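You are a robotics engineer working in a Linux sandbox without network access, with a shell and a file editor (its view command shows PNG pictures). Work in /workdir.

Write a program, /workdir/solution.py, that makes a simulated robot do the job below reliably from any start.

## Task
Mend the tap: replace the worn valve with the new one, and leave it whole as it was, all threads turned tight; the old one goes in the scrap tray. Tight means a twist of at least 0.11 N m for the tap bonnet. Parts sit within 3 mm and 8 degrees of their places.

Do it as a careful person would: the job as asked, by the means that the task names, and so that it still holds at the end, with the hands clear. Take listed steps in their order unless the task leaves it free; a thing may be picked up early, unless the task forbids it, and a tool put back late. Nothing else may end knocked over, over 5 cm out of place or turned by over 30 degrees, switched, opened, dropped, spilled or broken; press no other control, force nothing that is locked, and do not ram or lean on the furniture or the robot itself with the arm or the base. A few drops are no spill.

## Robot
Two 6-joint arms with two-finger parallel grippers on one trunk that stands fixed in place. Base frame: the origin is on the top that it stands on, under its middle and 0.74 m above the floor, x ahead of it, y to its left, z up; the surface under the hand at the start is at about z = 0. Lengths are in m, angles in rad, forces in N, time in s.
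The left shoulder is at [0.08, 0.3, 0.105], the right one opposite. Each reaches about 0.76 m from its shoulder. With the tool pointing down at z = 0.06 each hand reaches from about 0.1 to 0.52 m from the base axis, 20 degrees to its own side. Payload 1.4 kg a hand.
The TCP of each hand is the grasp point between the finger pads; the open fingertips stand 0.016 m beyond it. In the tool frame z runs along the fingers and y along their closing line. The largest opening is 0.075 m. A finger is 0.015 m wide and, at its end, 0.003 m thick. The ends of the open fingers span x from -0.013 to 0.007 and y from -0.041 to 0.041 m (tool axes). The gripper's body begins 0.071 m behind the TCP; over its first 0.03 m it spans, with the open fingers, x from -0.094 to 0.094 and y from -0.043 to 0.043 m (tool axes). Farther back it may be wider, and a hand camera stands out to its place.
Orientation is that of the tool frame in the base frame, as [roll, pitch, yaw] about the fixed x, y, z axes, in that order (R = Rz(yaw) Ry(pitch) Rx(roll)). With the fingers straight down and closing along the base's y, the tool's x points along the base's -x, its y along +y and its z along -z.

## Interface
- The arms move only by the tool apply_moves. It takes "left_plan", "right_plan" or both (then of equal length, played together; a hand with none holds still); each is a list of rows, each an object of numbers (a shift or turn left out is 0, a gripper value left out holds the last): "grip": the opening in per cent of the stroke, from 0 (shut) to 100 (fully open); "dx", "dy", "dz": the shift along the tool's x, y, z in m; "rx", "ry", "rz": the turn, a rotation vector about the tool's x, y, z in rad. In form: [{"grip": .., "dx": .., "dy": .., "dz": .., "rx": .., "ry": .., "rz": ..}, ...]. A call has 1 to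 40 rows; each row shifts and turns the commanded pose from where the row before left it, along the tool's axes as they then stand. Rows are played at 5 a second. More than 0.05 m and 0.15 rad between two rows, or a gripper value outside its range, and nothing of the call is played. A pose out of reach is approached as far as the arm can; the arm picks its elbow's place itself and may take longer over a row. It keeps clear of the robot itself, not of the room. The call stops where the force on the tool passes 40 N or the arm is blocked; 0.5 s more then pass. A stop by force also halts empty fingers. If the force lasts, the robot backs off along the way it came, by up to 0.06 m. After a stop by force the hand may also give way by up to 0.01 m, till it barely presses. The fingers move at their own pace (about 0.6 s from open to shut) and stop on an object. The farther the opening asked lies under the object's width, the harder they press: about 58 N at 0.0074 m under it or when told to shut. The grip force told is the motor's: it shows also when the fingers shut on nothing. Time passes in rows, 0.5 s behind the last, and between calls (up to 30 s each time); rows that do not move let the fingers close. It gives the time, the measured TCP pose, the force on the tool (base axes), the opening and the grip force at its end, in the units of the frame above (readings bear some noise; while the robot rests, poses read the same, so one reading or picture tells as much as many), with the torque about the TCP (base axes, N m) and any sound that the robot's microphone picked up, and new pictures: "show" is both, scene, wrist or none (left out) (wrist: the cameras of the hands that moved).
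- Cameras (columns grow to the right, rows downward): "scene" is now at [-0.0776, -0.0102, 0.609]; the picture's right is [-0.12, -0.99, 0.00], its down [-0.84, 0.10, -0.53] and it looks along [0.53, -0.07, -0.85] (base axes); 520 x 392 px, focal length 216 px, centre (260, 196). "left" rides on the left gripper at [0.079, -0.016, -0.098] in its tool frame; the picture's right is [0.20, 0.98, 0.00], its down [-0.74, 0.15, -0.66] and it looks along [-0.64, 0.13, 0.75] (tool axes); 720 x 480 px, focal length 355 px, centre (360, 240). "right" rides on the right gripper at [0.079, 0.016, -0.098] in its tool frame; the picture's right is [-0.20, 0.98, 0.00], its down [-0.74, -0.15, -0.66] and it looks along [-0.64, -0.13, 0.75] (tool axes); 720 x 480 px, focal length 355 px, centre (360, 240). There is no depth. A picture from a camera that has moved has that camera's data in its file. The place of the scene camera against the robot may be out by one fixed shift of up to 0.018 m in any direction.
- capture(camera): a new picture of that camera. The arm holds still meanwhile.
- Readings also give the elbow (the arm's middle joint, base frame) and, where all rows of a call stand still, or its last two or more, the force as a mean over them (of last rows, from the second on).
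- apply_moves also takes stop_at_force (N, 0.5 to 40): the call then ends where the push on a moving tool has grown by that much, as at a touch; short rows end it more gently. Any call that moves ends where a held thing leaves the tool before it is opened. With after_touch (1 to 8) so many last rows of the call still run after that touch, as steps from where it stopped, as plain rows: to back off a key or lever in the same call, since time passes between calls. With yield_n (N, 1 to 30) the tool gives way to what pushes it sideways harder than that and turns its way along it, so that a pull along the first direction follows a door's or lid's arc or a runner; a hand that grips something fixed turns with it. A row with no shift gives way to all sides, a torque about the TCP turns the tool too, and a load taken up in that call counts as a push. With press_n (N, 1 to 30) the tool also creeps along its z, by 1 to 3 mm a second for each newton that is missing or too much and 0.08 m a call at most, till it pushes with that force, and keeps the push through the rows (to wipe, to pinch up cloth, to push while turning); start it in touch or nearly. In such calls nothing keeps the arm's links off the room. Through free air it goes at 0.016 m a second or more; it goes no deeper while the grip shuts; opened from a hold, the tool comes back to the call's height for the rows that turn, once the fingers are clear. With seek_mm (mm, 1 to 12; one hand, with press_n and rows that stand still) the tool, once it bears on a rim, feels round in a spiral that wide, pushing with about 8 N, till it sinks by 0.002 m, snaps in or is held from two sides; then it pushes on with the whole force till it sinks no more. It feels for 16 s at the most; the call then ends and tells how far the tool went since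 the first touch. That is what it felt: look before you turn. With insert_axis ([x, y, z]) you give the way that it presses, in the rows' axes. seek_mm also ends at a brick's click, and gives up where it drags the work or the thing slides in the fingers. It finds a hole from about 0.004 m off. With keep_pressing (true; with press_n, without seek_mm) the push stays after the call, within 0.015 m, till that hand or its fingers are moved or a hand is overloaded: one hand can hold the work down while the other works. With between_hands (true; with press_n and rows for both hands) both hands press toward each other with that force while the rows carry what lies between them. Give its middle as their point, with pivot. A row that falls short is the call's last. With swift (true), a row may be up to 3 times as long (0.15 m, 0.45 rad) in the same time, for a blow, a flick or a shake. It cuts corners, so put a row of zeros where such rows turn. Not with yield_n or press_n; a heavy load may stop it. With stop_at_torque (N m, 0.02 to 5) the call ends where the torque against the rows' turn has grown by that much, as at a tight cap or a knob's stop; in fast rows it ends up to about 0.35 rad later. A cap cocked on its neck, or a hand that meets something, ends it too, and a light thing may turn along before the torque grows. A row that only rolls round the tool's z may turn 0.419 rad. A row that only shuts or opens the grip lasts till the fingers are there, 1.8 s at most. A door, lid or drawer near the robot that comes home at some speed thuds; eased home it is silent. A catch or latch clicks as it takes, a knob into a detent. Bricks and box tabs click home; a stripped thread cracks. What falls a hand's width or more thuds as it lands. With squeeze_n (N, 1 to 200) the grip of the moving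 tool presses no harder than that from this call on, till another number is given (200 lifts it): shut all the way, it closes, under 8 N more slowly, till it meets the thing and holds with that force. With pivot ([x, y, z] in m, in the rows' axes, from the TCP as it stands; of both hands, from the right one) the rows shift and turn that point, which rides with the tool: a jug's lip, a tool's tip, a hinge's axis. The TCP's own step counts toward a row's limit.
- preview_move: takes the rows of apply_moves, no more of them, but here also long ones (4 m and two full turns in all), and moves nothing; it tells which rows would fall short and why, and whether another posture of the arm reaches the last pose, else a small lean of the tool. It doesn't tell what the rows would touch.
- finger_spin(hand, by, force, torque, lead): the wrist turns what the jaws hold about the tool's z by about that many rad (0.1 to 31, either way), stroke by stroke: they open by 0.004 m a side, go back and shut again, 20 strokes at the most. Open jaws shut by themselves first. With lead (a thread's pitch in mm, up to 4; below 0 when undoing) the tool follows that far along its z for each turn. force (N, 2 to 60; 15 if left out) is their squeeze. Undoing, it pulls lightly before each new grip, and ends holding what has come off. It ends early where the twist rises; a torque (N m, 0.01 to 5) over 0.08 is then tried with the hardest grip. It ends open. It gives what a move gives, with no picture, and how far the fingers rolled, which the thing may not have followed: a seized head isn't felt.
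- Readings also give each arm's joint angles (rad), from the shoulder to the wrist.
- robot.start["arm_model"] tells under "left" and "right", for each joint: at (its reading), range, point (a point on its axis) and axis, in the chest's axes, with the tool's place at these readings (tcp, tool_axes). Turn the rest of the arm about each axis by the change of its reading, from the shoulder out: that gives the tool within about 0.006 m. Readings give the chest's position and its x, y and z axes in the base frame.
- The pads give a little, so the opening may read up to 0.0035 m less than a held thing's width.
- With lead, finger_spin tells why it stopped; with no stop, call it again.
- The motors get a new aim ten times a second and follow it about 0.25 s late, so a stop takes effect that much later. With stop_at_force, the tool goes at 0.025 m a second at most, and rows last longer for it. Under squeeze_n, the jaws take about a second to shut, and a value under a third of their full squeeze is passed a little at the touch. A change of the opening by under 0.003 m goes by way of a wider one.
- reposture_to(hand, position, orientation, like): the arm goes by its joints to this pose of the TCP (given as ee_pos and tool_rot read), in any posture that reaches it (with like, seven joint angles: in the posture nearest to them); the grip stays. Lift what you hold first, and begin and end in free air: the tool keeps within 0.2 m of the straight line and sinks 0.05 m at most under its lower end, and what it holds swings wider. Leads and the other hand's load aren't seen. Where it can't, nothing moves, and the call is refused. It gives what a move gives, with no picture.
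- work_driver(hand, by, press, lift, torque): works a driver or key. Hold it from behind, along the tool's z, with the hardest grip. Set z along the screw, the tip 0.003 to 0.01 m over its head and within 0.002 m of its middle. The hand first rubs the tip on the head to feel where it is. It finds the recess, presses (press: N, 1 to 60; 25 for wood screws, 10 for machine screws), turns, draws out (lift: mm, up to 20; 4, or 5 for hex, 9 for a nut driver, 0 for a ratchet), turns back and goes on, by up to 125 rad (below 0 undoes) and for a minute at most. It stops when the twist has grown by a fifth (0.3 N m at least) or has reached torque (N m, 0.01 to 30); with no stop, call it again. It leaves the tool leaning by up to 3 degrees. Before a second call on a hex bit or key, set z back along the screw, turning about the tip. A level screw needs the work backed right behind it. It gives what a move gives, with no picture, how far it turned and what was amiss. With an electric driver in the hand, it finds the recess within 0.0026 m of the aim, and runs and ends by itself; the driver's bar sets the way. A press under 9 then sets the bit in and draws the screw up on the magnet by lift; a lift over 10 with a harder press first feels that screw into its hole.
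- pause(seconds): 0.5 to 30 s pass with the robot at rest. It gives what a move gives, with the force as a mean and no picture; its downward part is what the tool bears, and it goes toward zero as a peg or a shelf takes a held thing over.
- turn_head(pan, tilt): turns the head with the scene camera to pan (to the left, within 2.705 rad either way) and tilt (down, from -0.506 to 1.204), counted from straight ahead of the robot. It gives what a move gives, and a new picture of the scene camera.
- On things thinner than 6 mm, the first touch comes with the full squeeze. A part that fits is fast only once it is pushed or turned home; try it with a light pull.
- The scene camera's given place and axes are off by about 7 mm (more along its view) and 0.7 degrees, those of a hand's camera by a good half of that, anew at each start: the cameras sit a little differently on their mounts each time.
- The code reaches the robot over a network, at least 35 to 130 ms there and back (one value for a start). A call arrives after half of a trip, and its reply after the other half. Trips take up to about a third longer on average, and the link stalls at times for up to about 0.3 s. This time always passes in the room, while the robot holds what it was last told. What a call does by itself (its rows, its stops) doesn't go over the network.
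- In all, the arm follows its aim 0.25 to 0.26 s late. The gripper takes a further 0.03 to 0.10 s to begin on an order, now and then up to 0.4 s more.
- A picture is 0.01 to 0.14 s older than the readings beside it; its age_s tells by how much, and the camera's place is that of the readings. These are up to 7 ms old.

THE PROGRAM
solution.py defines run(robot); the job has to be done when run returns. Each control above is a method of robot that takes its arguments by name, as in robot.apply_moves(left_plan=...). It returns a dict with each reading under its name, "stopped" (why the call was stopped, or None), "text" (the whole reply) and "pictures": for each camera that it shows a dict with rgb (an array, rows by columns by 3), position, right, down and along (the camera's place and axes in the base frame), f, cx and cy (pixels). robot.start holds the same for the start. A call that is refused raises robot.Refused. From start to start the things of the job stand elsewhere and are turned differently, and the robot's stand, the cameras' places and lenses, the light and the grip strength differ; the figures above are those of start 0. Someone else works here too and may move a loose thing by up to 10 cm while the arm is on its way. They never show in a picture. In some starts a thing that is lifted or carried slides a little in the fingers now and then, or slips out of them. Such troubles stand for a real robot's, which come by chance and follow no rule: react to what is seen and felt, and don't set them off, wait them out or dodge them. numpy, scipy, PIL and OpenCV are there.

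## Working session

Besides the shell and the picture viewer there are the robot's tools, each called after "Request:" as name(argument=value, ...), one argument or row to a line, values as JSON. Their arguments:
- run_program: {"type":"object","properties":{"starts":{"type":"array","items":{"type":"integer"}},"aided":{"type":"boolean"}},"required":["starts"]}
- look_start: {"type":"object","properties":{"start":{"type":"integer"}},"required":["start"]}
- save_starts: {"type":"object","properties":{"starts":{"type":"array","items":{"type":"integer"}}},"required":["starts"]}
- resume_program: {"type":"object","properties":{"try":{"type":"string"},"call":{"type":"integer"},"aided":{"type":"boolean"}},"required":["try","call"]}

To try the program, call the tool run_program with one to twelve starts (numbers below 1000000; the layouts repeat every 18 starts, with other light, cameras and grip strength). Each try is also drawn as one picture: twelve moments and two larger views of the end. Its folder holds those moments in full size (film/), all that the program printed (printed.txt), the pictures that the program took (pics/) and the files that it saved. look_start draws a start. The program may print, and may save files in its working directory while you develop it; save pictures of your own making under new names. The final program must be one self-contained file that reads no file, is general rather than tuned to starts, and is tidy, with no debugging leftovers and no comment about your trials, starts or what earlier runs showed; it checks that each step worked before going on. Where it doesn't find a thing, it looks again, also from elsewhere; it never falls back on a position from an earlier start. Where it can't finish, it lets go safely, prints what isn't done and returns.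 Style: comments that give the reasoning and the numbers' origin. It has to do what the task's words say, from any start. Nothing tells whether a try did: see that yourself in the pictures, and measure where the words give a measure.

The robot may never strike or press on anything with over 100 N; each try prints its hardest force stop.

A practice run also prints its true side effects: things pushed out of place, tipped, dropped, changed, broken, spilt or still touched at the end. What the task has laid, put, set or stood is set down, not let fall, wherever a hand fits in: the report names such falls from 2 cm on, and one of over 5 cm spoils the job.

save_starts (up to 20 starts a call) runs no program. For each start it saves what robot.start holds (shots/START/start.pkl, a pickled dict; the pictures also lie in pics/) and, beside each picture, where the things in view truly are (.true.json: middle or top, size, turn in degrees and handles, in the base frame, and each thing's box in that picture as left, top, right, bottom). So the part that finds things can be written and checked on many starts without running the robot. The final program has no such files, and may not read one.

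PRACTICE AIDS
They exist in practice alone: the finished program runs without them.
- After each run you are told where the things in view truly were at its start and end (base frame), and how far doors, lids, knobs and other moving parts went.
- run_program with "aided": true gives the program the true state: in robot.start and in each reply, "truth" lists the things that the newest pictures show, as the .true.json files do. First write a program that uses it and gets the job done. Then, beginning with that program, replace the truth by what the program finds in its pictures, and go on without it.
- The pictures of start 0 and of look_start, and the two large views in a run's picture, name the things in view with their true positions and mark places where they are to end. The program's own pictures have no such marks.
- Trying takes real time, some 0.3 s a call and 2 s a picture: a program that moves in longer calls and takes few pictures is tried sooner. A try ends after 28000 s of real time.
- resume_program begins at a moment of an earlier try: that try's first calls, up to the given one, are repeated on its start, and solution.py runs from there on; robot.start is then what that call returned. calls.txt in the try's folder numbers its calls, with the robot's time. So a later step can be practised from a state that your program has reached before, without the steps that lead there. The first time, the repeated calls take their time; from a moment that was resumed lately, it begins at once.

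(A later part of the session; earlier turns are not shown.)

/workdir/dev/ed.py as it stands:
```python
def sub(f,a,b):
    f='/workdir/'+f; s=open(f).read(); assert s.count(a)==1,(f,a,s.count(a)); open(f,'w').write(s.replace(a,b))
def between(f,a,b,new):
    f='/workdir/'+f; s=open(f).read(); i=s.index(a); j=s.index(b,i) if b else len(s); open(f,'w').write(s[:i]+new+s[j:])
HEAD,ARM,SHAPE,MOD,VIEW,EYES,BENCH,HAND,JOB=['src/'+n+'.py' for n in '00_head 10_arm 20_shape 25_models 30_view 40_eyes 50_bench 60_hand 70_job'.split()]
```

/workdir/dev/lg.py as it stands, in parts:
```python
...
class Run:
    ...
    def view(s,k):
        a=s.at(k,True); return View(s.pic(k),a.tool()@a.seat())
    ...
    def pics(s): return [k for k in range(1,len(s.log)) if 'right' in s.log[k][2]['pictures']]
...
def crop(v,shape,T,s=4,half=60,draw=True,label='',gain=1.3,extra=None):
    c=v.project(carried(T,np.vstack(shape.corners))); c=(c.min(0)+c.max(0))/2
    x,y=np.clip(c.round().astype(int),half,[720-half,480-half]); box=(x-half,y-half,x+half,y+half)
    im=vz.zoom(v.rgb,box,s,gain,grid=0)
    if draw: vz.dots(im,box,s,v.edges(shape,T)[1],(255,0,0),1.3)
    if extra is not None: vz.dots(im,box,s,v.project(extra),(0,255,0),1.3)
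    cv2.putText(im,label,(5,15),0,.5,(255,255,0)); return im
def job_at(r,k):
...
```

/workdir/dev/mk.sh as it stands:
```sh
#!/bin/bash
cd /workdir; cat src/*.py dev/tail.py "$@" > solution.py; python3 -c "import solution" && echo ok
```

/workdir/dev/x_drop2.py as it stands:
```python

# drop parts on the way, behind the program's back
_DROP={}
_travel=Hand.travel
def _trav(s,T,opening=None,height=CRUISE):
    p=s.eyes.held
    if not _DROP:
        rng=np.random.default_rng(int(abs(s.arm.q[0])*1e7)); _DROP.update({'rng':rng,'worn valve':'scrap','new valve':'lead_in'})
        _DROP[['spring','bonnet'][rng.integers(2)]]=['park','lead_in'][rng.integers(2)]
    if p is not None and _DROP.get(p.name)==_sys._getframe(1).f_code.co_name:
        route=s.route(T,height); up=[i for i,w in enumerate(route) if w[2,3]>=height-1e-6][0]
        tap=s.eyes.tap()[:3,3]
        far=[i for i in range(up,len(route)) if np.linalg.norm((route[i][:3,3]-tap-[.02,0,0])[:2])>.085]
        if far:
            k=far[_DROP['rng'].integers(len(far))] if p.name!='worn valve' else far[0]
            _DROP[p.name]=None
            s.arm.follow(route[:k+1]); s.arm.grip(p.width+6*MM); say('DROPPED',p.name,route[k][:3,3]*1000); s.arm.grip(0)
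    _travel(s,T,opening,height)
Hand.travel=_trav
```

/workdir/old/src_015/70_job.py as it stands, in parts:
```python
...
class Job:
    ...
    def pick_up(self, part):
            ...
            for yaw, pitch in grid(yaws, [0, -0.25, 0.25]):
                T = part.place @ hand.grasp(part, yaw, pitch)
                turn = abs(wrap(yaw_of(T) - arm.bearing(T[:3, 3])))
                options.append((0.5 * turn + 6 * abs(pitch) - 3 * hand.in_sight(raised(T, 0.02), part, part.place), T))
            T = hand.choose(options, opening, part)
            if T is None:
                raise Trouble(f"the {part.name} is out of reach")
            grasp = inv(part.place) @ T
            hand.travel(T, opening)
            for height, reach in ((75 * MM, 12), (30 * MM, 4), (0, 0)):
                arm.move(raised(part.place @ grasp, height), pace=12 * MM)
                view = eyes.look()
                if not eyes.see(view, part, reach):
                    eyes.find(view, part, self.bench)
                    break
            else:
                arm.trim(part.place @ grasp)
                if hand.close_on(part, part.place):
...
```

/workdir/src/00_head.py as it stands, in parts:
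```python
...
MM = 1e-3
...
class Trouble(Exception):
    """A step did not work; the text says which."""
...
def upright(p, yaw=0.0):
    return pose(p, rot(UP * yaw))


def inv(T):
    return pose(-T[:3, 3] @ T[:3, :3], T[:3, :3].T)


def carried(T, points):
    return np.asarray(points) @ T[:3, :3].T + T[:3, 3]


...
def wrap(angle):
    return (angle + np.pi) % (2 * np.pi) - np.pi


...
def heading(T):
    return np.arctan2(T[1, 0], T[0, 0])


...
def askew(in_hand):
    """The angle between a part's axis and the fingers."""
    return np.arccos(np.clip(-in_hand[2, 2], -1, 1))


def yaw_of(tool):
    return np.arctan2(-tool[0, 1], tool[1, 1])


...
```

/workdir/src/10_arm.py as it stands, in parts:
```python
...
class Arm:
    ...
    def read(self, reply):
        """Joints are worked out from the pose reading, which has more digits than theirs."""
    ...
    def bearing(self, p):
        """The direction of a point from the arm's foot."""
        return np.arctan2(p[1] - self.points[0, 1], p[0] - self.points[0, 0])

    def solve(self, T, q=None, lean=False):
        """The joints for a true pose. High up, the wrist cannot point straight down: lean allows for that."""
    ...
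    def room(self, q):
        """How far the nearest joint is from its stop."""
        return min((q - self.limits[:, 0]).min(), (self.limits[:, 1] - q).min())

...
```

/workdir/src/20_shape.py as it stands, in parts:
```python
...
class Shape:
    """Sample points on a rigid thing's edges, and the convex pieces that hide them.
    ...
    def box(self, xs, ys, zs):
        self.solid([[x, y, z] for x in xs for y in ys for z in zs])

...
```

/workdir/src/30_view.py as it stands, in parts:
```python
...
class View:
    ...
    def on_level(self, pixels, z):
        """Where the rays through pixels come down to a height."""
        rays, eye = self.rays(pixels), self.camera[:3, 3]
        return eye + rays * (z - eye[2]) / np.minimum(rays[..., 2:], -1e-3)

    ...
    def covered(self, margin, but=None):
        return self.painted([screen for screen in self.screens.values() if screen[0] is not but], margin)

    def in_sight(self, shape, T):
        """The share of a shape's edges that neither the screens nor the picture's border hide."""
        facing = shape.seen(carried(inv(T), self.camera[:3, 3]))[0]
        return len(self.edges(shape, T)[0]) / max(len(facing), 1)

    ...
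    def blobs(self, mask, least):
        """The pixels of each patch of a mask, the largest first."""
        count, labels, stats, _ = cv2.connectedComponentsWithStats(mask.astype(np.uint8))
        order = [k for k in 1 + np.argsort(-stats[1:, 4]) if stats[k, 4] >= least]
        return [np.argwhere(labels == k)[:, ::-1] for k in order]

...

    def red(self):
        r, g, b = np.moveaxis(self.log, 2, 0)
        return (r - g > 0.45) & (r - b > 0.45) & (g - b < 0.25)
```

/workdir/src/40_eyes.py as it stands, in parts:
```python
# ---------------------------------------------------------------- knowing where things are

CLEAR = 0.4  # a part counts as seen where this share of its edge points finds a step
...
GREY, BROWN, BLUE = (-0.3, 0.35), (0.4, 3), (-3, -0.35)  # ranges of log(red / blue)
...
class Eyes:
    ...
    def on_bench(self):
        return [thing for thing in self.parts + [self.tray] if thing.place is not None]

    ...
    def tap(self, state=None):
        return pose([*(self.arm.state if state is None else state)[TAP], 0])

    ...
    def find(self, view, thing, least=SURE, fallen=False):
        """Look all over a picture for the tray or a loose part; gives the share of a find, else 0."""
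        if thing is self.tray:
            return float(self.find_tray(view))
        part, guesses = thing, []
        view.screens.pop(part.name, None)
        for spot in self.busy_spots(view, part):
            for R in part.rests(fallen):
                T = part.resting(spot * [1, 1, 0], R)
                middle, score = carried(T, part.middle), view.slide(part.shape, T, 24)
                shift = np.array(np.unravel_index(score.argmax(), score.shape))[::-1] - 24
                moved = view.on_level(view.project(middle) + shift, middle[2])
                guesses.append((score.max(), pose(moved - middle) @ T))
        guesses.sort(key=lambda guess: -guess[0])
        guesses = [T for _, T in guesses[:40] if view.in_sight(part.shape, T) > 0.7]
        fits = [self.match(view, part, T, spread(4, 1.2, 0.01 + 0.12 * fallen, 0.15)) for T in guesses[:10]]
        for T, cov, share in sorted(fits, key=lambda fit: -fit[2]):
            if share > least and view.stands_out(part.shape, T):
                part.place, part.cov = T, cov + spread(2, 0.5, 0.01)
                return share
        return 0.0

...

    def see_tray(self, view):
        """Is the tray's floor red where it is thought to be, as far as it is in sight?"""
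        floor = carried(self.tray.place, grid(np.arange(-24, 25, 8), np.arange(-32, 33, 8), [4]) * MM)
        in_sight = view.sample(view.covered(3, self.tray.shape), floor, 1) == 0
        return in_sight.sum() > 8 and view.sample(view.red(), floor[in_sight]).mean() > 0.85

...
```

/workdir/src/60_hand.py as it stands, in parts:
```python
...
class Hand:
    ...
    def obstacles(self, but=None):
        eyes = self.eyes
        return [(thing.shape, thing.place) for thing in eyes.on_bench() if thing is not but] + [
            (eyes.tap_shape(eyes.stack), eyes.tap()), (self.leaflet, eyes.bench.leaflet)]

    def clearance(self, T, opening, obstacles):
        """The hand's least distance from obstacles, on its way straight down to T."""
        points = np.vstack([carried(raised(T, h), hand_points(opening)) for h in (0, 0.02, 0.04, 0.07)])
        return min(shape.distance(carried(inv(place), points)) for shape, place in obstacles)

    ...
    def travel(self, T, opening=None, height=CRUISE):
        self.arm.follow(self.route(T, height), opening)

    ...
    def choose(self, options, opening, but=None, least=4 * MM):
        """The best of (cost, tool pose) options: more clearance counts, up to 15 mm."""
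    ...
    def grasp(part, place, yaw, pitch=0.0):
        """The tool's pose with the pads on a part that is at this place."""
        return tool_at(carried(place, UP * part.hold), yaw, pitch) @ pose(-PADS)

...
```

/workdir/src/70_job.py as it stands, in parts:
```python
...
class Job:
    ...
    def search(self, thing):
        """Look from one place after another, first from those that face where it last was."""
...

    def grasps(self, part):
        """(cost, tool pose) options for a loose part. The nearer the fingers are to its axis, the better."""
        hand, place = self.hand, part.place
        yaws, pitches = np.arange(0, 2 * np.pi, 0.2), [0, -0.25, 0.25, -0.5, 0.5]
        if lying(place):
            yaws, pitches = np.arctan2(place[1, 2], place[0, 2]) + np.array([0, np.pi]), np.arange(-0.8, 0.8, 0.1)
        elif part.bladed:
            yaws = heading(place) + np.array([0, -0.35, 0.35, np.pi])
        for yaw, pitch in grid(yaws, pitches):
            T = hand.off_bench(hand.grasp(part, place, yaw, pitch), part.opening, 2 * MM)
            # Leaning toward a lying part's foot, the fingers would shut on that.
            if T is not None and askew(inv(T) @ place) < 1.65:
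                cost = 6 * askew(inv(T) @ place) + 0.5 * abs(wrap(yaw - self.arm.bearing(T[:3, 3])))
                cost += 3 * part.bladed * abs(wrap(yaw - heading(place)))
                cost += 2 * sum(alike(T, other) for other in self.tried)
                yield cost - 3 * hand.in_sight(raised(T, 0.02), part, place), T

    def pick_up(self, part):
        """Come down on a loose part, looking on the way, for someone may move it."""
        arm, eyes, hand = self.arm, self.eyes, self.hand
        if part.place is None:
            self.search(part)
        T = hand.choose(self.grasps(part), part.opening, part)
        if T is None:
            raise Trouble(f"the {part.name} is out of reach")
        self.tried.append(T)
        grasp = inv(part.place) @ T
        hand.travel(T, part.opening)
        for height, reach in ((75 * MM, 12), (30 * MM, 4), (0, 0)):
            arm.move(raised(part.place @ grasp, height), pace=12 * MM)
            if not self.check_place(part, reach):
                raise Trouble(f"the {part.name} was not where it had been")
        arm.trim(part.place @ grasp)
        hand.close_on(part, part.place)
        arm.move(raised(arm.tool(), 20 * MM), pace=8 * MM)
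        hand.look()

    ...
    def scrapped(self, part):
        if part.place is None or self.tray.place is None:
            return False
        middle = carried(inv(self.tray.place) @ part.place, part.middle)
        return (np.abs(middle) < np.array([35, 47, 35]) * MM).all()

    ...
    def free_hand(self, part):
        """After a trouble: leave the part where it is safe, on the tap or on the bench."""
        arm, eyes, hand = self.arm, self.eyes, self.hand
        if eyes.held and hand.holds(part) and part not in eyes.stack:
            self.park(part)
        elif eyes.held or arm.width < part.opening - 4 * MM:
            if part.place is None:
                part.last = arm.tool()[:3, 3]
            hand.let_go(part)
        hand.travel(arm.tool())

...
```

```bash
cd /workdir && for s in 37 39; do grep -v "cal tap\|cal fing\|find .* 0.00\|on_tap .* False\|persist\|free_hand\|see_on_tap" runs/022_start$s/log.txt | awk '/DROPPED worn/{f=1} f' | cut -c1-130 | head -24; echo; done;  grep -v "cal tap\|cal fing\|find .* 0.00\|on_tap .* False\|persist\|free_hand\|see_on_tap" runs/022_start40/log.txt | awk '/DROPPED new/{f=1} f' | cut -c1-130 | head -16
cat > /tmp/d.py <<'EOF'
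exec(open('/workdir/dev/lg.py').read())
np.set_printoptions(precision=2); ims=[]
for name,n in (('022_start37','worn'),('022_start39','worn'),('022_start40','valve')):
    r=Run(name); k=r.pics()[-1]
    j,v=job_at(r,k); p=getattr(j,n); p.place=r.log[-1][3]['places'][p.name]
    print(name,p.place[:3,3]*1000,'axis',np.degrees(np.arctan2(p.place[1,2],p.place[0,2])),'bearing',np.degrees(j.arm.bearing(p.place[:3,3])),'tap',j.eyes.tap()[:2,3],'tray',j.tray.place[:2,3],np.degrees(heading(j.tray.place)))
    ob=j.hand.obstacles(p)
    for c,T in sorted(j.grasps(p),key=lambda o:o[0])[:40:3]:
        print('  %.1f yaw %.2f askew %.2f room %.2f clear'%(c,wrap(yaw_of(T)-j.arm.bearing(T[:3,3])),askew(inv(T)@p.place),j.arm.room(j.arm.solve(T))),[round(1000*j.hand.clearance(T,p.opening,[o])) for o in ob])
    print([t.name for t in j.eyes.on_bench() if t is not p],'tap leaflet')
    best=max(r.pics()[-10:],key=lambda k:(lambda v:v.in_sight(p.shape,p.place))(job_at(r,k)[1]) ); pl=r.log[-1][3]['places'][p.name]
    ims.append(crop(job_at(r,best)[1],p.shape,pl,2,110,label=name))
cv2.imwrite('/tmp/a.png',np.hstack(ims)[...,::-1])
EOF
python3 /tmp/d.py
```

```text
[124] DROPPED worn valve [ 238.3 -291.1  160. ]
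[126] TROUBLE the worn valve has left the fingers
[135] search worn valve t=231
[155]    find worn valve 0.54 [ 178.6 -318.9   10.3]
[155] pick_up worn valve t=267
[159]    see worn valve 0 0.17 [-3.9 -2.7 -0.4 -2.7 -4.6  1.2] [ 178.6 -318.9   10.3]
[159] search worn valve t=288
[173]    find worn valve 0.46 [ 277.  -286.5    0.1]
[179]    find worn valve 0.47 [ 178.8 -318.7   10.4]
[179] TROUBLE the worn valve was not where it had been
[180] pick_up worn valve t=340
[184]    see worn valve 0 0.17 [-4.7 -4.1 -1.1  2.9 -3.3 -0.2] [ 178.8 -318.7   10.4]
[184] search worn valve t=349
[204] TROUBLE the worn valve was not found
[211] search worn valve t=412
[213]    find worn valve 0.47 [ 205.1 -299.1   -0.1]
[231] pick_up worn valve t=445
[237]    see worn valve 0 0.37 [-7.3 -1.6 -1.1 -8.  -2.6  3.8] [ 205.1 -299.1   -0.1]
[237] search worn valve t=465
[257] TROUBLE the worn valve was not found
[264] search worn valve t=522
[284]    find worn valve 0.46 [ 178.1 -292.    10.4]
[284] pick_up worn valve t=555
[284] TROUBLE the worn valve is out of reach

[129] DROPPED worn valve [225.4 -72.6 160. ]
[131] TROUBLE the worn valve has left the fingers
[140] search worn valve t=236
[154]    find worn valve 0.51 [209.3 -81.5  -0.4]
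[160]    find worn valve 0.71 [213.9 -86.4  10.2]
[160]    find worn valve 0.90 [215.  -86.8   9.8]
[160] pick_up worn valve t=262
[160] TROUBLE the worn valve is out of reach
[161] pick_up worn valve t=279
[161] TROUBLE the worn valve is out of reach
[162] pick_up worn valve t=280
[162] TROUBLE the worn valve is out of reach
[163] pick_up worn valve t=281
[163] TROUBLE the worn valve is out of reach
[164] pick_up worn valve t=282
[164] TROUBLE the worn valve is out of reach
[165] pick_up worn valve t=283
[165] TROUBLE the worn valve is out of reach
[167] cpu 34 pics 38

[148] DROPPED new valve [319.6   4.6 160. ]
[150] TROUBLE the new valve has left the fingers
[159] search new valve t=259
[171]    find new valve 0.62 [348.1  40.7  -0.2]
[171] pick_up new valve t=278
[175]    see new valve 0 0.26 [-0.5 -0.8  0.8 -6.3 -1.4  1.4] [348.1  40.7  -0.2]
[175] search new valve t=284
[181]    find new valve 0.58 [348.2  40.5  -0.4]
[195]    find new valve 0.76 [340.6  31.5  10.4]
[195]    find new valve 0.77 [342.   32.5  10.2]
[195] TROUBLE the new valve was not where it had been
[196] pick_up new valve t=356
[196] TROUBLE the new valve is out of reach
[197] pick_up new valve t=357
[197] TROUBLE the new valve is out of reach
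[198] pick_up new valve t=358
022_start37 [ 178.12 -291.96   10.43] axis -30.228435029990052 bearing 3.840648665918446 tap [ 0.24 -0.2 ] tray [ 0.24 -0.33] 97.83189678192139
  3.3 yaw -0.46 askew 0.98 room 0.33 clear [146, 86, 109, 134, -1, 42, 145]
  5.2 yaw 2.69 askew 0.88 room -0.81 clear [146, 85, 89, 124, -1, 43, 155]
  5.9 yaw -0.47 askew 1.38 room 0.54 clear [145, 87, 95, 123, -1, 41, 174]
  6.8 yaw 2.69 askew 1.18 room -0.70 clear [145, 86, 78, 117, -1, 41, 180]
  7.9 yaw 2.68 askew 1.38 room -0.59 clear [148, 87, 66, 116, -1, 42, 201]
['spring', 'bonnet', 'lever', 'new valve', 'scrap tray'] tap leafletTraceback (most recent call last):
  File "/tmp/d.py", line 11, in <module>
    best=max(r.pics()[-10:],key=lambda k:(lambda v:v.in_sight(p.shape,p.place))(job_at(r,k)[1]) ); pl=r.log[-1][3]['places'][p.name]
  File "/tmp/d.py", line 11, in <lambda>
    best=max(r.pics()[-10:],key=lambda k:(lambda v:v.in_sight(p.shape,p.place))(job_at(r,k)[1]) ); pl=r.log[-1][3]['places'][p.name]
                                         ~~~~~~~~~~~~~~~~~~~~~~~~~~~~~~~~~~~~~~^^^^^^^^^^^^^^^^
  File "/tmp/d.py", line 11, in <lambda>
    best=max(r.pics()[-10:],key=lambda k:(lambda v:v.in_sight(p.shape,p.place))(job_at(r,k)[1]) ); pl=r.log[-1][3]['places'][p.name]
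                                                   ~~~~~~~~~~^^^^^^^^^^^^^^^^^
  File "<string>", line 704, in in_sight
  File "<string>", line 43, in inv
TypeError: 'NoneType' object is not subscriptable
```

```bash
cd /workdir && sed -i 's/^    best=max.*/    pl=p.place; best=max(r.pics()[-10:],key=lambda k:job_at(r,k)[1].in_sight(p.shape,pl))/' /tmp/d.py && python3 /tmp/d.py | tail -n +8
```

```text
022_start39 [215.   -86.82   9.78] axis 179.58975338656649 bearing 53.96165553476996 tap [ 0.25 -0.16] tray [ 0.21 -0.  ] 119.40893363952638
  2.6 yaw -1.08 askew 0.84 room 0.61 clear [147, 59, 118, 14, 0, 29, 164]
  3.8 yaw -1.08 askew 1.04 room 0.68 clear [131, 59, 114, 14, 0, 20, 160]
  4.9 yaw 2.08 askew 1.14 room 0.38 clear [143, 59, 129, 13, 0, 39, 163]
  5.6 yaw -1.07 askew 1.34 room 0.70 clear [113, 57, 114, 15, -1, 15, 129]
  6.7 yaw 2.09 askew 1.44 room 0.18 clear [118, 57, 131, 14, -1, 30, 148]
  7.4 yaw -1.06 askew 1.64 room 0.55 clear [96, 36, 112, 14, -1, 5, 101]
['spring', 'bonnet', 'lever', 'new valve', 'scrap tray'] tap leaflet
022_start40 [342.03  32.45  10.21] axis 52.61836285391451 bearing 49.68225832320275 tap [ 0.2  -0.16] tray [ 0.3  -0.26] 146.13118743896484
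  2.9 yaw 0.05 askew 0.97 room -0.58 clear [145, 201, 136, 123, 222, 168, 59]
  4.1 yaw 0.05 askew 1.17 room -0.44 clear [136, 180, 135, 112, 195, 147, 69]
  5.0 yaw -3.09 askew 1.07 room -1.01 clear [122, 153, 135, 88, 190, 117, 84]
  5.9 yaw 0.05 askew 1.47 room -0.22 clear [116, 156, 133, 99, 160, 119, 85]
  6.8 yaw -3.09 askew 1.37 room -1.00 clear [109, 131, 134, 70, 165, 101, 105]
['worn valve', 'spring', 'bonnet', 'lever', 'scrap tray'] tap leaflet
```

View /tmp/a.png

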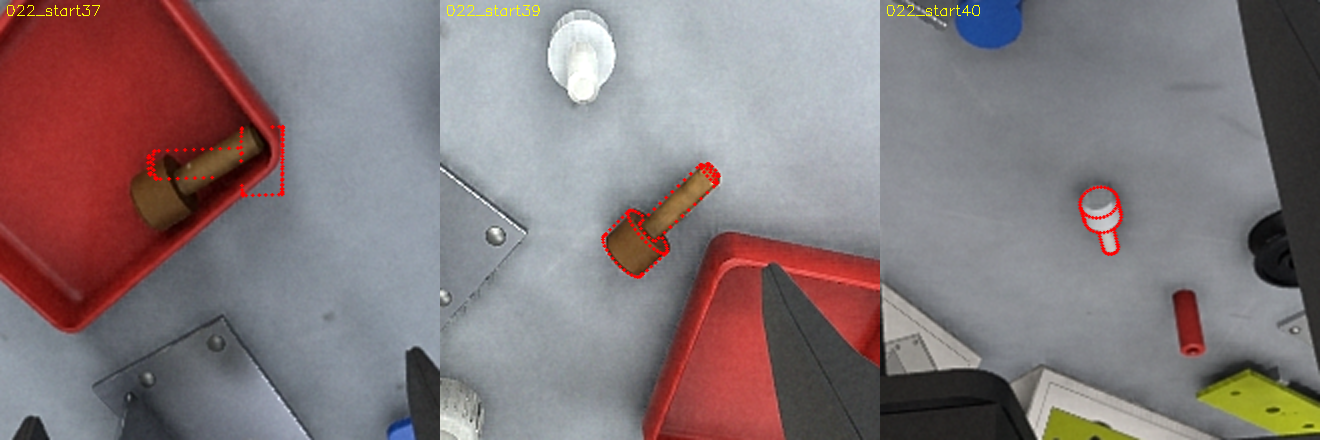

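```bash
cd /workdir && cat > /tmp/d.py <<'EOF'
exec(open('/workdir/dev/lg.py').read())
np.set_printoptions(precision=2)
inside=Shape(); inside.box((-36,36),(-48,48),(4,25))
def score(j,v):
    r,g,b=np.moveaxis(v.log,2,0)
    br=(r-b>0.4)&(g-b>0.45*(r-b))
    m=br&~v.covered(3,j.tray.shape)
    out=[]
    for bl in v.blobs(cv2.erode(m.astype(np.uint8),np.ones((3,3)))>0,20):
        p=carried(inv(j.tray.place),v.on_level(bl,.014).mean(0))
        if (np.abs(p[:2])<[.04,.052]).all(): out.append(len(bl))
    return out
for d in sorted(glob.glob('runs/01[89]_start*'))+['runs/022_start37']:
    r=Run(d[5:]); before=[]; after=[]
    for k in r.pics():
        i=r.log[k][3]
        if 'scrap tray' not in i.get('places',{}): continue
        st=i['stack']
        if ('scrap' in st and 'worn valve' in i['places']) or (d.endswith('22_start37') and 135<k<156):
            j,v=job_at(r,k); v.screens.pop('worn valve',None); after.append(score(j,v))
        elif 'worn valve' in i['parts'] and ('park' in st) or 'scrap' in st:
            j,v=job_at(r,k); before+=score(j,v)
    print(d[5:],'empty',before,'full',after)
EOF
python3 /tmp/d.py
```

```text
018_start10 empty [] full [[1285]]
018_start11 empty [] full [[1546]]
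018_start12 empty [] full [[1441]]
018_start13 empty [] full [[1472]]
018_start14 empty [] full [[1717]]
018_start15 empty [] full [[1982]]
018_start16 empty [] full [[1603]]
018_start4 empty [] full [[1544]]
019_start17 empty [] full [[1547]]
019_start18 empty [] full [[1471]]
019_start19 empty [] full [[1496]]
019_start20 empty [] full [[1615]]
019_start21 empty [] full [[1612]]
019_start22 empty [] full [[1592]]
019_start23 empty [] full [[1752]]
019_start24 empty [] full [[1719]]
019_start25 empty [] full [[1775]]
019_start26 empty [] full [[1589]]
019_start27 empty [] full [[1581]]
019_start28 empty [] full [[1437]]
022_start37 empty [] full [[674], [975], [99], [], [593], [404], [], [], [], []]
```

```bash
cd /workdir && cat > /tmp/e.py <<'EOF'
exec(open('/workdir/dev/ed.py').read())
sub(VIEW,'''    def red(self):''','''    def brown(self):
        r, g, b = np.moveaxis(self.log, 2, 0)
        return (r - b > 0.4) & (g - b > 0.45 * (r - b))

    def red(self):''')
sub(EYES,'''        view.screens.pop(part.name, None)
''','''        view.screens.pop(part.name, None)
        if part.tint is BROWN and self.find_in_tray(view, part):
            return 1.0
''')
sub(EYES,'''    def see_tray(self''','''    def find_in_tray(self, view, part):
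        """In the tray the worn valve may lie anyhow and half hidden, so its colour has to do."""
        for blob in view.blobs(view.brown() & ~view.covered(3, self.tray.shape), 250):
            spot = view.on_level(blob, 14 * MM).mean(0)
            if self.in_tray(spot):
                part.place = upright([*spot[:2], 4 * MM])
                return True
        return False

    def in_tray(self, point):
        place = self.tray.place
        return place is not None and (np.abs(carried(inv(place), point)) < np.array([37, 49, 35]) * MM).all()

    def see_tray(self''')
between(JOB,'        if part.place is None or self.tray.place is None:','\n    # ------','''        return part.place is not None and self.eyes.in_tray(carried(part.place, part.middle))
''')
sub(JOB,'def grasps(self, part):','def grasps(self, part, opening):')
sub(JOB,'hand.grasp(part, place, yaw, pitch), part.opening, 2 * MM)','hand.grasp(part, place, yaw, pitch), opening, 2 * MM)')
between(JOB,'        T = hand.choose(self.grasps(part)','        self.tried.append','''        for opening, clear in ((part.opening, 4 * MM), (part.width + 9 * MM, 0)):
            T = hand.choose(self.grasps(part, opening), opening, part, clear)
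            if T is not None:
                break
        else:
            self.search(part)
            raise Trouble(f"the {part.name} is out of reach")
''')
sub(JOB,'''        hand.travel(T, part.opening)
        for height''','''        hand.travel(T, opening)
        for height''')
sub(JOB,'''        elif eyes.held or arm.width < part.opening - 4 * MM:''','''        elif eyes.held or arm.reply["right_grasp_force"] > 5:''')
EOF
python3 /tmp/e.py; python3 - <<'EOF'
exec(open('/workdir/dev/lg.py').read())
r=Run('021_start34')
import collections
print(sorted(set((round(l[2]['right_width']*1000),round(l[2]['right_grasp_force'])) for l in r.log[1:] if 'right_width' in l[2])))
EOF
```

```text
[(0, 0), (0, 39), (0, 40), (0, 41), (8, 26), (8, 35), (8, 36), (8, 37), (8, 38), (8, 41), (8, 42), (13, 26), (13, 31), (13, 32), (13, 37), (14, 0), (19, 31), (19, 34), (19, 35), (28, 30), (28, 31), (36, 0), (36, 29), (36, 30), (36, 31), (36, 32), (36, 34), (36, 35), (37, 31), (37, 32), (37, 36), (42, 0), (44, 0), (52, 0), (75, 0)]
```

```bash
cd /workdir && dev/mk.sh dev/x_drop2.py
```

```text
ok
```

Request:
run_program(
  starts=[37,39,41,42],
  aided=true,
)

```text
start 37: the program ran to its end; ended at 630 s after 336 calls; force stops 0; side effects: tap worn was dropped, not set down; picture: runs/023_start37/film.png
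truly, at the start (base frame, m): new valve middle [0.223, 0.001, 0.024], turned -145.0 degrees; tap bonnet middle [0.246, -0.21, 0.104], turned -90.0 degrees; tap lever middle [0.233, -0.21, 0.12], turned -90.0 degrees; tap scrap top [0.235, -0.337, 0.004], turned 98.0 degrees; pulley frame middle [0.376, 0.31, 0.038], turned -90.0 degrees; cover plate middle [0.486, 0.31, 0.015], turned -90.0 degrees; long spacer middle [0.261, 0.345, 0.02], turned -90.0 degrees; rubber bumper middle [0.261, 0.275, 0.009], turned -90.0 degrees; star knob middle [0.261, 0.205, 0.009], turned -90.0 degrees; scrap tray middle [0.235, -0.337, 0.013], turned 98.0 degrees; cable guard middle [0.436, 0.11, 0.02], turned -90.0 degrees; pulley wheel middle [0.346, 0.11, 0.01], turned -90.0 degrees; tap leaflet middle [0.581, -0.163, 0.133], turned -92.0 degrees; short spacer middle [0.256, 0.135, 0.005], turned -90.0 degrees; pulley wheel middle [0.346, 0.51, 0.01], turned -90.0 degrees; pulley leaflet middle [0.665, 0.31, 0.133], turned -90.0 degrees
truly, at the end (base frame, m): new valve middle [0.246, -0.21, 0.097], turned 179.0 degrees; valve spring middle [0.196, 0.036, 0.011], turned -130.0 degrees; tap bonnet middle [0.332, -0.137, 0.021], turned -35.0 degrees; tap lever middle [0.176, -0.179, 0.009], turned 13.0 degrees; pulley frame middle [0.376, 0.31, 0.038], turned -90.0 degrees; cover plate middle [0.486, 0.31, 0.015], turned -90.0 degrees; long spacer middle [0.261, 0.345, 0.02], turned -90.0 degrees; rubber bumper middle [0.261, 0.275, 0.009], turned -90.0 degrees; star knob middle [0.261, 0.205, 0.009], turned -90.0 degrees; brass bush middle [0.256, 0.075, 0.014], turned -90.0 degrees; cable guard middle [0.436, 0.11, 0.02], turned -90.0 degrees; pulley wheel middle [0.346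, 0.11, 0.01], turned -90.0 degrees; short spacer middle [0.256, 0.135, 0.005], turned -90.0 degrees; pulley wheel middle [0.346, 0.51, 0.01], turned -90.0 degrees; pulley leaflet middle [0.665, 0.31, 0.133], turned -90.0 degrees
truly, parts that move: yellow mailer left inner wall turns from 90 (shut) to 0 (open) degrees: 0 at the start, 0 to 0 on the way, 0 at the end; yellow mailer left wall top turns from 90 (shut) to 0 (open) degrees: 0 at the start, 0 to 0 on the way, 0 at the end
Trying again, since the spring has left the fingers.
Trying again, since the worn valve has left the fingers.
Trying again, since the new valve has left the fingers.
Trying again, since the spring was not where it had been.
Trying again, since the spring was not where it had been.
Trying again, since the spring was not where it had been.
Trying again, since the spring was not where it had been.
Trying again, since the spring was not where it had been.
Trying again, since the spring is held awkwardly.
Stopped, since the spring was not where it had been. Not done: install the spring, install the bonnet, install the lever

start 39: the program ran to its end; ended at 621 s after 312 calls; force stops 0; side effects: tap worn was dropped, not set down; picture: runs/023_start39/film.png
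truly, at the start (base frame, m): new valve middle [0.171, -0.144, 0.024], turned -166.0 degrees; tap bonnet middle [0.246, -0.16, 0.104], turned -90.0 degrees; tap lever middle [0.233, -0.16, 0.12], turned -90.0 degrees; tap scrap top [0.213, 0.002, 0.004], turned -61.0 degrees; pulley frame middle [0.376, 0.36, 0.038], turned -90.0 degrees; cover plate middle [0.486, 0.36, 0.015], turned -90.0 degrees; cable guard middle [0.436, 0.16, 0.02], turned -90.0 degrees; rubber bumper middle [0.261, 0.325, 0.009], turned -90.0 degrees; star knob middle [0.261, 0.255, 0.009], turned -90.0 degrees; pulley wheel middle [0.346, 0.16, 0.01], turned -90.0 degrees; tap leaflet middle [0.509, -0.141, 0.133], turned -75.0 degrees; long spacer middle [0.261, 0.395, 0.02], turned -90.0 degrees; short spacer middle [0.256, 0.185, 0.005], turned -90.0 degrees; brass bush middle [0.256, 0.12, 0.014], turned -90.0 degrees; yellow mailer left lid wing middle [0.364, -0.533, 0.002], turned to 0.0 degrees (shut 90.0, open 0.0); pulley leaflet middle [0.665, 0.36, 0.133], turned -90.0 degrees
truly, at the end (base frame, m): new valve middle [0.171, -0.144, 0.024], turned -166.0 degrees; tap bonnet middle [0.331, -0.087, 0.021], turned 11.0 degrees; tap lever middle [0.278, -0.257, 0.009], turned -90.0 degrees; worn valve middle [0.27, -0.09, 0.011], turned -115.0 degrees; tap scrap top [0.213, 0.002, 0.004], turned -61.0 degrees; pulley frame middle [0.376, 0.36, 0.038], turned -90.0 degrees; cover plate middle [0.486, 0.36, 0.015], turned -90.0 degrees; cable guard middle [0.436, 0.16, 0.02], turned -90.0 degrees; rubber bumper middle [0.261, 0.325, 0.009], turned -90.0 degrees; star knob middle [0.261, 0.255, 0.009], turned -90.0 degrees; pulley wheel middle [0.346, 0.16, 0.01], turned -90.0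 degrees; long spacer middle [0.261, 0.395, 0.02], turned -90.0 degrees; short spacer middle [0.256, 0.185, 0.005], turned -90.0 degrees; brass bush middle [0.256, 0.12, 0.014], turned -90.0 degrees; pulley leaflet middle [0.665, 0.36, 0.133], turned -90.0 degrees; yellow mailer left inner wall middle [0.191, -0.453, 0.002], turned to 0.0 degrees (shut 90.0, open 0.0)
truly, parts that move: yellow mailer left lid wing turns from 90 (shut) to 0 (open) degrees: 0 at the start, 0 to 0 on the way, 0 at the end; yellow mailer left inner wall turns from 90 (shut) to 0 (open) degrees: 0 at the start, 0 to 0 on the way, 0 at the end; yellow mailer left wall top turns from 90 (shut) to 0 (open) degrees: 0 at the start, 0 to 0 on the way, 0 at the end; yellow mailer left outer wall turns from 90 (shut) to 0 (open) degrees: -0 at the start, -0 to -0 on the way, -0 at the end
Trying again, since the spring has left the fingers.
Trying again, since the worn valve has left the fingers.
Trying again, since the worn valve was not where it had been.
Trying again, since the worn valve was not where it had been.
Trying again, since the worn valve was not where it had been.
Trying again, since the worn valve is out of reach.
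Trying again, since the worn valve is out of reach.
Stopped, since the worn valve is out of reach. Not done: remove the worn valve, install the new valve, install the spring, install the bonnet, install the lever

start 41: the program ran to its end; ended at 611 s after 460 calls; force stops 0; side effects: tap insert is still touched; tap worn was dropped, not set down; picture: runs/023_start41/film.png
truly, at the start (base frame, m): new valve middle [0.203, -0.254, 0.024], turned -31.0 degrees; tap bonnet middle [0.246, -0.16, 0.104], turned -90.0 degrees; tap lever middle [0.233, -0.16, 0.12], turned -90.0 degrees; tap scrap top [0.181, -0.073, 0.004], turned -125.0 degrees; pulley frame middle [0.376, 0.36, 0.038], turned -90.0 degrees; tap leaflet middle [0.498, -0.117, 0.133], turned -96.0 degrees; cover plate middle [0.486, 0.36, 0.015], turned -90.0 degrees; cable guard middle [0.436, 0.16, 0.02], turned -90.0 degrees; rubber bumper middle [0.261, 0.325, 0.009], turned -90.0 degrees; star knob middle [0.261, 0.255, 0.009], turned -90.0 degrees; pulley wheel middle [0.346, 0.16, 0.01], turned -90.0 degrees; long spacer middle [0.261, 0.395, 0.02], turned -90.0 degrees; short spacer middle [0.256, 0.185, 0.005], turned -90.0 degrees; brass bush middle [0.256, 0.12, 0.014], turned -90.0 degrees; pulley leaflet middle [0.665, 0.36, 0.133], turned -90.0 degrees; scrap tray middle [0.181, -0.073, 0.013], turned -125.0 degrees
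truly, at the end (base frame, m): new valve middle [0.238, -0.298, 0.147], turned 21.0 degrees; valve spring middle [0.252, -0.021, 0.011], turned -73.0 degrees; tap bonnet middle [0.3, -0.27, 0.021], turned -75.0 degrees; tap lever middle [0.312, -0.08, 0.009], turned -90.0 degrees; worn valve middle [0.191, -0.091, 0.028], turned -76.0 degrees; tap scrap top [0.181, -0.073, 0.004], turned -125.0 degrees; pulley frame middle [0.376, 0.36, 0.038], turned -90.0 degrees; cover plate middle [0.486, 0.36, 0.015], turned -90.0 degrees; cable guard middle [0.436, 0.16, 0.02], turned -90.0 degrees; rubber bumper middle [0.261, 0.325, 0.009], turned -90.0 degrees; star knob middle [0.261, 0.255, 0.009], turned -90.0 degrees; pulley wheel middle [0.346, 0.16, 0.01], turned -90.0 degrees; long spacer middle [0.261, 0.395, 0.02], turned -90.0 degrees; short spacer middle [0.256, 0.185, 0.005], turned -90.0 degrees; yellow mailer left inner wall middle [0.191, -0.453, 0.002], turned to 0.0 degrees (shut 90.0, open 0.0); yellow mailer left wall top middle [0.191, -0.483, 0.002], turned to 0.0 degrees (shut 90.0, open 0.0)
truly, parts that move: yellow mailer left inner wall turns from 90 (shut) to 0 (open) degrees: 0 at the start, 0 to 0 on the way, 0 at the end; yellow mailer left wall top turns from 90 (shut) to 0 (open) degrees: 0 at the start, 0 to 0 on the way, 0 at the end; yellow mailer left back ear turns from 90 (shut) to 0 (open) degrees: 0 at the start, 0 to 0 on the way, 0 at the end; yellow mailer left outer wall turns from 90 (shut) to 0 (open) degrees: -0 at the start, -0 to -0 on the way, -0 at the end; yellow mailer left lid wing turns from 90 (shut) to 0 (open) degrees: 0 at the start, 0 to 0 on the way, 0 at the end
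Trying again, since the worn valve has left the fingers.
Trying again, since the new valve has left the fingers.
Trying again, since the new valve is held awkwardly.
Trying again, since there is no room to set the new valve down.
Trying again, since there is no room to set the new valve down.
Trying again, since there is no room to set the new valve down.
Trying again, since there is no room to set the new valve down.
Stopped, since there is no room to set the new valve down. Not done: install the new valve, install the spring, install the bonnet, install the lever

start 42: the program ran to its end; ended at 640 s after 477 calls; force stops 0; side effects: tap worn is still touched; picture: runs/023_start42/film.png
truly, at the start (base frame, m): new valve middle [0.192, -0.167, 0.024], turned 100.0 degrees; tap bonnet middle [0.246, -0.16, 0.104], turned -90.0 degrees; tap lever middle [0.233, -0.16, 0.12], turned -90.0 degrees; tap scrap top [0.15, -0.053, 0.004], turned 109.0 degrees; pulley frame middle [0.376, 0.36, 0.038], turned -90.0 degrees; cover plate middle [0.486, 0.36, 0.015], turned -90.0 degrees; cable guard middle [0.436, 0.16, 0.02], turned -90.0 degrees; rubber bumper middle [0.261, 0.325, 0.009], turned -90.0 degrees; star knob middle [0.261, 0.255, 0.009], turned -90.0 degrees; pulley wheel middle [0.346, 0.16, 0.01], turned -90.0 degrees; long spacer middle [0.261, 0.395, 0.02], turned -90.0 degrees; short spacer middle [0.256, 0.185, 0.005], turned -90.0 degrees; tap leaflet middle [0.557, -0.118, 0.133], turned -85.0 degrees; brass bush middle [0.256, 0.12, 0.014], turned -90.0 degrees; yellow mailer left lid wing middle [0.364, -0.533, 0.002], turned to 0.0 degrees (shut 90.0, open 0.0); pulley leaflet middle [0.665, 0.36, 0.133], turned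 -90.0 degrees
truly, at the end (base frame, m): new valve middle [0.191, -0.169, 0.024], turned 100.0 degrees; valve spring middle [0.262, -0.029, 0.011], turned -76.0 degrees; tap bonnet middle [0.31, -0.249, 0.021], turned 114.0 degrees; tap lever middle [0.347, -0.087, 0.009], turned -95.0 degrees; worn valve middle [0.095, -0.131, 0.134], turned -17.0 degrees; tap scrap top [0.15, -0.053, 0.004], turned 109.0 degrees; pulley frame middle [0.376, 0.36, 0.038], turned -90.0 degrees; cover plate middle [0.486, 0.36, 0.015], turned -90.0 degrees; cable guard middle [0.436, 0.16, 0.02], turned -90.0 degrees; rubber bumper middle [0.261, 0.325, 0.009], turned -90.0 degrees; star knob middle [0.261, 0.255, 0.009], turned -90.0 degrees; pulley wheel middle [0.346, 0.16, 0.01], turned -90.0 degrees; scrap tray middle [0.15, -0.053, 0.013], turned 109.0 degrees; long spacer middle [0.261, 0.395, 0.02], turned -90.0 degrees; short spacer middle [0.256, 0.185, 0.005], turned -90.0 degrees; brass bush middle [0.256, 0.12, 0.014], turned -90.0 degrees
truly, parts that move: yellow mailer left lid wing turns from 90 (shut) to 0 (open) degrees: 0 at the start, 0 to 0 on the way, 0 at the end; yellow mailer left inner wall turns from 90 (shut) to 0 (open) degrees: 0 at the start, 0 to 0 on the way, 0 at the end; yellow mailer left wall top turns from 90 (shut) to 0 (open) degrees: 0 at the start, 0 to 0 on the way, 0 at the end; yellow mailer left back ear turns from 90 (shut) to 0 (open) degrees: 0 at the start, 0 to 0 on the way, 0 at the end
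Trying again, since the worn valve has left the fingers.
Trying again, since the scrap tray is out of reach.
Trying again, since there is no room to set the worn valve down.
Trying again, since there is no room to set the worn valve down.
Trying again, since there is no room to set the worn valve down.
Trying again, since there is no room to set the worn valve down.
Stopped, since there is no room to set the worn valve down. Not done: remove the worn valve, install the new valve, install the spring, install the bonnet, install the lever
```

```bash
cd /workdir; F='cal tap\|cal fing\|find .* 0.00\|on_tap .* False\|persist\|free_hand\|see_on_tap'; grep "spring" runs/023_start37/log.txt | grep -v "$F" | cut -c1-130 | head -50; echo; grep -v "$F" runs/023_start39/log.txt | awk '/DROPPED worn/{f=1} f' | cut -c1-130 | head -40
```

```text
[85] take_off spring t=172
[90]    close spring 0.0126 [-1.8  0.  26. ]
[93] park spring t=183
[96] DROPPED spring [ 239.5 -122.1  160. ]
[98] TROUBLE the spring has left the fingers
[107] search spring t=201
[125]    find spring 0.75 [ 291.5 -328.7   -0.9]
[203] pick_up spring t=329
[207]    see spring 0 0.67 [-0.8 -1.6  0.4 -2.3  9.8  0.1] [ 291.5 -328.7   -0.9]
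[207]    find spring 0.60 [ 286.8 -303.9   -0.9]
[207] TROUBLE the spring was not where it had been
[208] pick_up spring t=338
[212]    see spring 0 0.51 [ 0.3 -1.8 -2.2  1.7  3.5 -0.6] [ 286.8 -303.9   -0.9]
[212] search spring t=342
[232]    find spring 0.79 [456.4 -14.3   6.3]
[232] TROUBLE the spring was not where it had been
[233] pick_up spring t=407
[237]    see spring 1 0.72 [ 3.   4.4 -7.7 14.1  9.4  6.8] [459.3 -12.6   5.6]
[239]    see spring 0 0.30 [ 0.   0.5 -0.5 -1.   0.7 -2.4] [459.3 -12.6   5.6]
[239] search spring t=414
[253]    find spring 0.71 [ 291.3 -329.4   -0.9]
[253] TROUBLE the spring was not where it had been
[254] pick_up spring t=441
[258]    see spring 0 0.38 [ 1.3 -3.6  0.1  2.6  1.1 -0.5] [ 291.3 -329.4   -0.9]
[258] search spring t=447
[264]    find spring 0.52 [ 279.8 -241.6   -1. ]
[278]    find spring 0.71 [243.1 142.9   6.3]
[278] TROUBLE the spring was not where it had been
[279] pick_up spring t=512
[283]    see spring 0 0.39 [-6.2  3.1 -2.6 -0.7 -3.3  5.6] [243.1 142.9   6.3]
[283] search spring t=518
[301]    find spring 0.51 [ 286.  -298.5   -0.9]
[303]    find spring 0.55 [ 281.  -288.7   -0.9]
[303]    find spring 0.72 [451.5   6.5   6.3]
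[303] TROUBLE the spring was not where it had been
[304] pick_up spring t=584
[308]    see spring 1 0.70 [  1.3   0.3   4.1  -5.4  -2.2 -14.3] [452.3  10.3   7.7]
[310]    see spring 1 0.56 [-0.3  3.5 -1.7 -6.8  0.1 -4.5] [452.4  10.1   7.8]
[312]    see spring 1 0.67 [-0.8  2.2 -0.6 -1.4  0.7  0.8] [451.9   9.9   8. ]
[314]    close spring 0.0126 [-11.3   0.   23.6]
[316] lead_in spring t=598
[316] TROUBLE the spring is held awkwardly
[316] park spring t=598
[319] set_down spring t=606
[329]    see spring 1 0.80 [-0.5 -0.3 -6.7 -2.8 15.1  0.1] [191.7  41.6   1.5]
[330] pick_up spring t=621
[334]    see spring 0 0.33 [-0.4 -1.1  2.4 -1.6  0.7  0. ] [191.7  41.6   1.5]
[334]    find spring 0.70 [196.5  44.8  -0.8]
[334] TROUBLE the spring was not where it had been

[130] DROPPED worn valve [226.4 -71.9 160. ]
[132] TROUBLE the worn valve has left the fingers
[141] search worn valve t=236
[161]    find worn valve 0.79 [248.1 -83.5  10.1]
[161]    find worn valve 0.85 [248.5 -83.7   9.8]
[161]    find worn valve 0.88 [247.8 -83.1  10.3]
[161] pick_up worn valve t=262
[165]    see worn valve 1 0.80 [ -1.4   0.9  -3.3  -9.1 -33.4  -7.1] [247.2 -82.8   9.1]
[167]    see worn valve 1 0.79 [ -0.9   0.6  -1.3   2.6 -12.8  -2. ] [246.8 -82.6   8.9]
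[169]    see worn valve 0 0.75 [-0.8  0.5 -0.7  5.3 -7.5 -1. ] [246.8 -82.6   8.9]
[169] search worn valve t=292
[189]    find worn valve 0.82 [247.7 -82.8  10.2]
[189]    find worn valve 0.89 [247.8 -83.3  10. ]
[189] TROUBLE the worn valve was not where it had been
[190] pick_up worn valve t=348
[194]    see worn valve 1 0.83 [-1.7  1.5 -2.5 -0.3 -0.7  2.7] [247.  -82.4   9.5]
[196]    see worn valve 1 0.84 [-1.   0.3 -1.2 -0.1 -0.2  0.2] [246.6 -82.6   9.2]
[198]    see worn valve 0 0.83 [-0.7  0.6 -0.6 -0.6 -0.7  0. ] [246.6 -82.6   9.2]
[198] search worn valve t=359
[218]    find worn valve 0.78 [248.3 -84.1  10.2]
[218]    find worn valve 0.83 [248.4 -82.8  10. ]
[218] TROUBLE the worn valve was not where it had been
[219] pick_up worn valve t=409
[223]    see worn valve 1 0.82 [-2.   0.6 -2.2 -2.3 -6.  -0.1] [247.2 -82.7   9.6]
[225]    see worn valve 1 0.86 [-0.7  0.4 -1.5  0.5 -4.1 -0.6] [247.  -82.7   9. ]
[227]    see worn valve 0 0.84 [-0.9  0.5 -0.2 -9.6 -1.2  0.5] [247.  -82.7   9. ]
[227] search worn valve t=421
[247]    find worn valve 0.80 [248.5 -83.6  10.1]
[247]    find worn valve 0.84 [247.5 -82.9  10.3]
[247] TROUBLE the worn valve was not where it had been
[248] pick_up worn valve t=473
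[248] search worn valve t=473
[268]    find worn valve 0.84 [247.1 -83.1  10.1]
[268]    find worn valve 0.84 [247.4 -82.8  10.3]
[268] TROUBLE the worn valve is out of reach
[269] pick_up worn valve t=520
[269] search worn valve t=520
[289]    find worn valve 0.80 [247.3 -82.6  10.1]
[289]    find worn valve 0.90 [248.1 -83.2   9.9]
[289] TROUBLE the worn valve is out of reach
```

```bash
cd /workdir && F='cal tap\|cal fing\|find .* 0.00\|on_tap .* False\|persist\|free_hand\|see_on_tap'; grep -v "$F" runs/023_start41/log.txt | awk '/DROPPED new/{f=1} f' | cut -c1-130 | head -40; echo; grep -v "$F" runs/023_start42/log.txt | awk '/DROPPED worn/{f=1} f' | cut -c1-130 | head -40
```

```text
[145] DROPPED new valve [ 205.9 -238.9  160. ]
[147] TROUBLE the new valve has left the fingers
[156] search new valve t=251
[176]    find new valve 0.68 [ 210.8 -265.2   10.1]
[176]    find new valve 0.79 [ 210.3 -266.1   10.6]
[176] pick_up new valve t=287
[180]    see new valve 1 0.64 [-1.7  1.3  1.1  8.5 10.5 -1.2] [ 208.5 -264.8   11.1]
[182]    see new valve 1 0.60 [-0.4  0.   0.7  3.7 25.8 -1.2] [ 208.1 -264.8   11.5]
[184]    see new valve 1 0.51 [-0.  -0.3  0.1 -1.2 21.4 -1.1] [ 208.1 -265.1   11.6]
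[188]    trim 4 [ 0.   0.3 -0.7] [-12.1 -36.6  12.3]
[189]    close new valve 0.0081 [26.1  0.  27.4]
[191]    held 1 0.49 [26.4 -0.1 26.4] [-854.3   -2.3] 
[191] lead_in new valve t=335
[191] TROUBLE the new valve is held awkwardly
[191] park new valve t=335
[194]    held 1 0.73 [24.6 -0.  28.5] [-821.    -6.8] 
[194]    room 0
[202]    held 1 0.74 [24.8 -0.  28.3] [-821.4   -8.8] 
[202]    room 0
[205]    held 1 0.67 [25.1  0.1 28.2] [-825.5  -12.9] 
[205]    room 0
[209]    held 1 0.69 [25.  -0.1 28.3] [-823.8   -7.4] 
[209]    room 0
[212]    held 1 0.60 [25.5 -0.  27.6] [-825.8   -7. ] 
[212]    room 0
[215]    held 1 0.69 [25.3 -0.1 28.2] [-827.1  -10. ] 
[215]    room 0
[218]    held 1 0.62 [25.3 -0.1 28.1] [-826.2   -8.4] 
[218]    room 0
[221]    held 1 0.65 [25.3 -0.  28.2] [-827.   -11.5] 
[221]    room 0
[224]    held 1 0.66 [25.7  0.  27.8] [-829.2  -11. ] 
[224]    room 0
[231]    held 1 0.65 [25.7 -0.1 27.8] [-828.7   -6.5] 
[231]    room 0
[237]    held 1 0.57 [25.6 -0.  27.9] [-827.8   -8.8] 
[237]    room 0
[237] TROUBLE there is no room to set the new valve down
[237] park new valve t=386
[240]    held 1 0.71 [25.3 -0.  28.5] [-823.2  -10.1] 

[123] DROPPED worn valve [182.5 -85.2 160. ]
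[125] TROUBLE the worn valve has left the fingers
[134] search worn valve t=234
[154]    find worn valve 0.81 [273.1 -88.9   9.7]
[154]    find worn valve 0.82 [273.2 -88.5  10.3]
[154] pick_up worn valve t=264
[158]    see worn valve 1 0.66 [-2.2 -0.7 -0.8 -5.1  1.9 -1.9] [270.8 -89.2  10.2]
[160]    see worn valve 1 0.52 [-0.2  0.3  0.7 -3.3  3.8 -0.8] [270.6 -88.9  10.4]
[162]    see worn valve 1 0.51 [ 0.   0.3  0.6 -2.8  0.5 -0.5] [270.7 -88.6  10.7]
[162]    trim 0 [0.2 0.3 0.2] [ 2.9 -2.   5.1]
[163]    close worn valve 0.0077 [28.2  0.  23.4]
[165]    held 1 0.52 [28.2 -0.1 22.7] [-932.7   -2.8] 
[165] scrap worn valve t=295
[169]    held 1 0.55 [28.3 -0.1 22.6] [-928.7    0.2] 
[169]    tray 0
[169] search scrap tray t=301
[171]    held 1 0.51 [28.1 -0.1 23.7] [-920.1   -5.4] 
[171]    find scrap tray 1.00 [155.4 -41.6   0. ]
[175]    held 1 0.49 [28.2 -0.1 22.7] [-928.8   -0.6] 
[175]    tray 0
[175] search scrap tray t=310
[177]    held 1 0.50 [28.3 -0.1 22.7] [-933.7   -4.3] 
[177]    find scrap tray 1.00 [155.2 -41.    0. ]
[181]    held 1 0.46 [28.3 -0.1 23. ] [-921.5    2.6] 
[181]    tray 0
[181] search scrap tray t=318
[183]    held 1 0.47 [28.2 -0.1 22.9] [-931.6   -2.8] 
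[183]    find scrap tray 1.00 [154.8 -41.5   0. ]
[183] TROUBLE the scrap tray is out of reach
[183] park worn valve t=322
[186]    held 1 0.51 [28.3 -0.2 23.5] [-920.8    3.3] 
[186]    room 0
[189]    held 1 0.50 [30.   0.1 24.6] [-924.4  -17.4] 
[189]    room 0
[192]    held 1 0.55 [28.3  0.1 22.9] [-922.2   -4.4] 
[192]    room 0
[197]    held 1 0.54 [28.2 -0.1 23.9] [-920.4   -3.8] 
[197]    room 0
[200]    held 1 0.47 [30.4 -0.2 23.8] [-926.5    8.7] 
[200]    room 0
```

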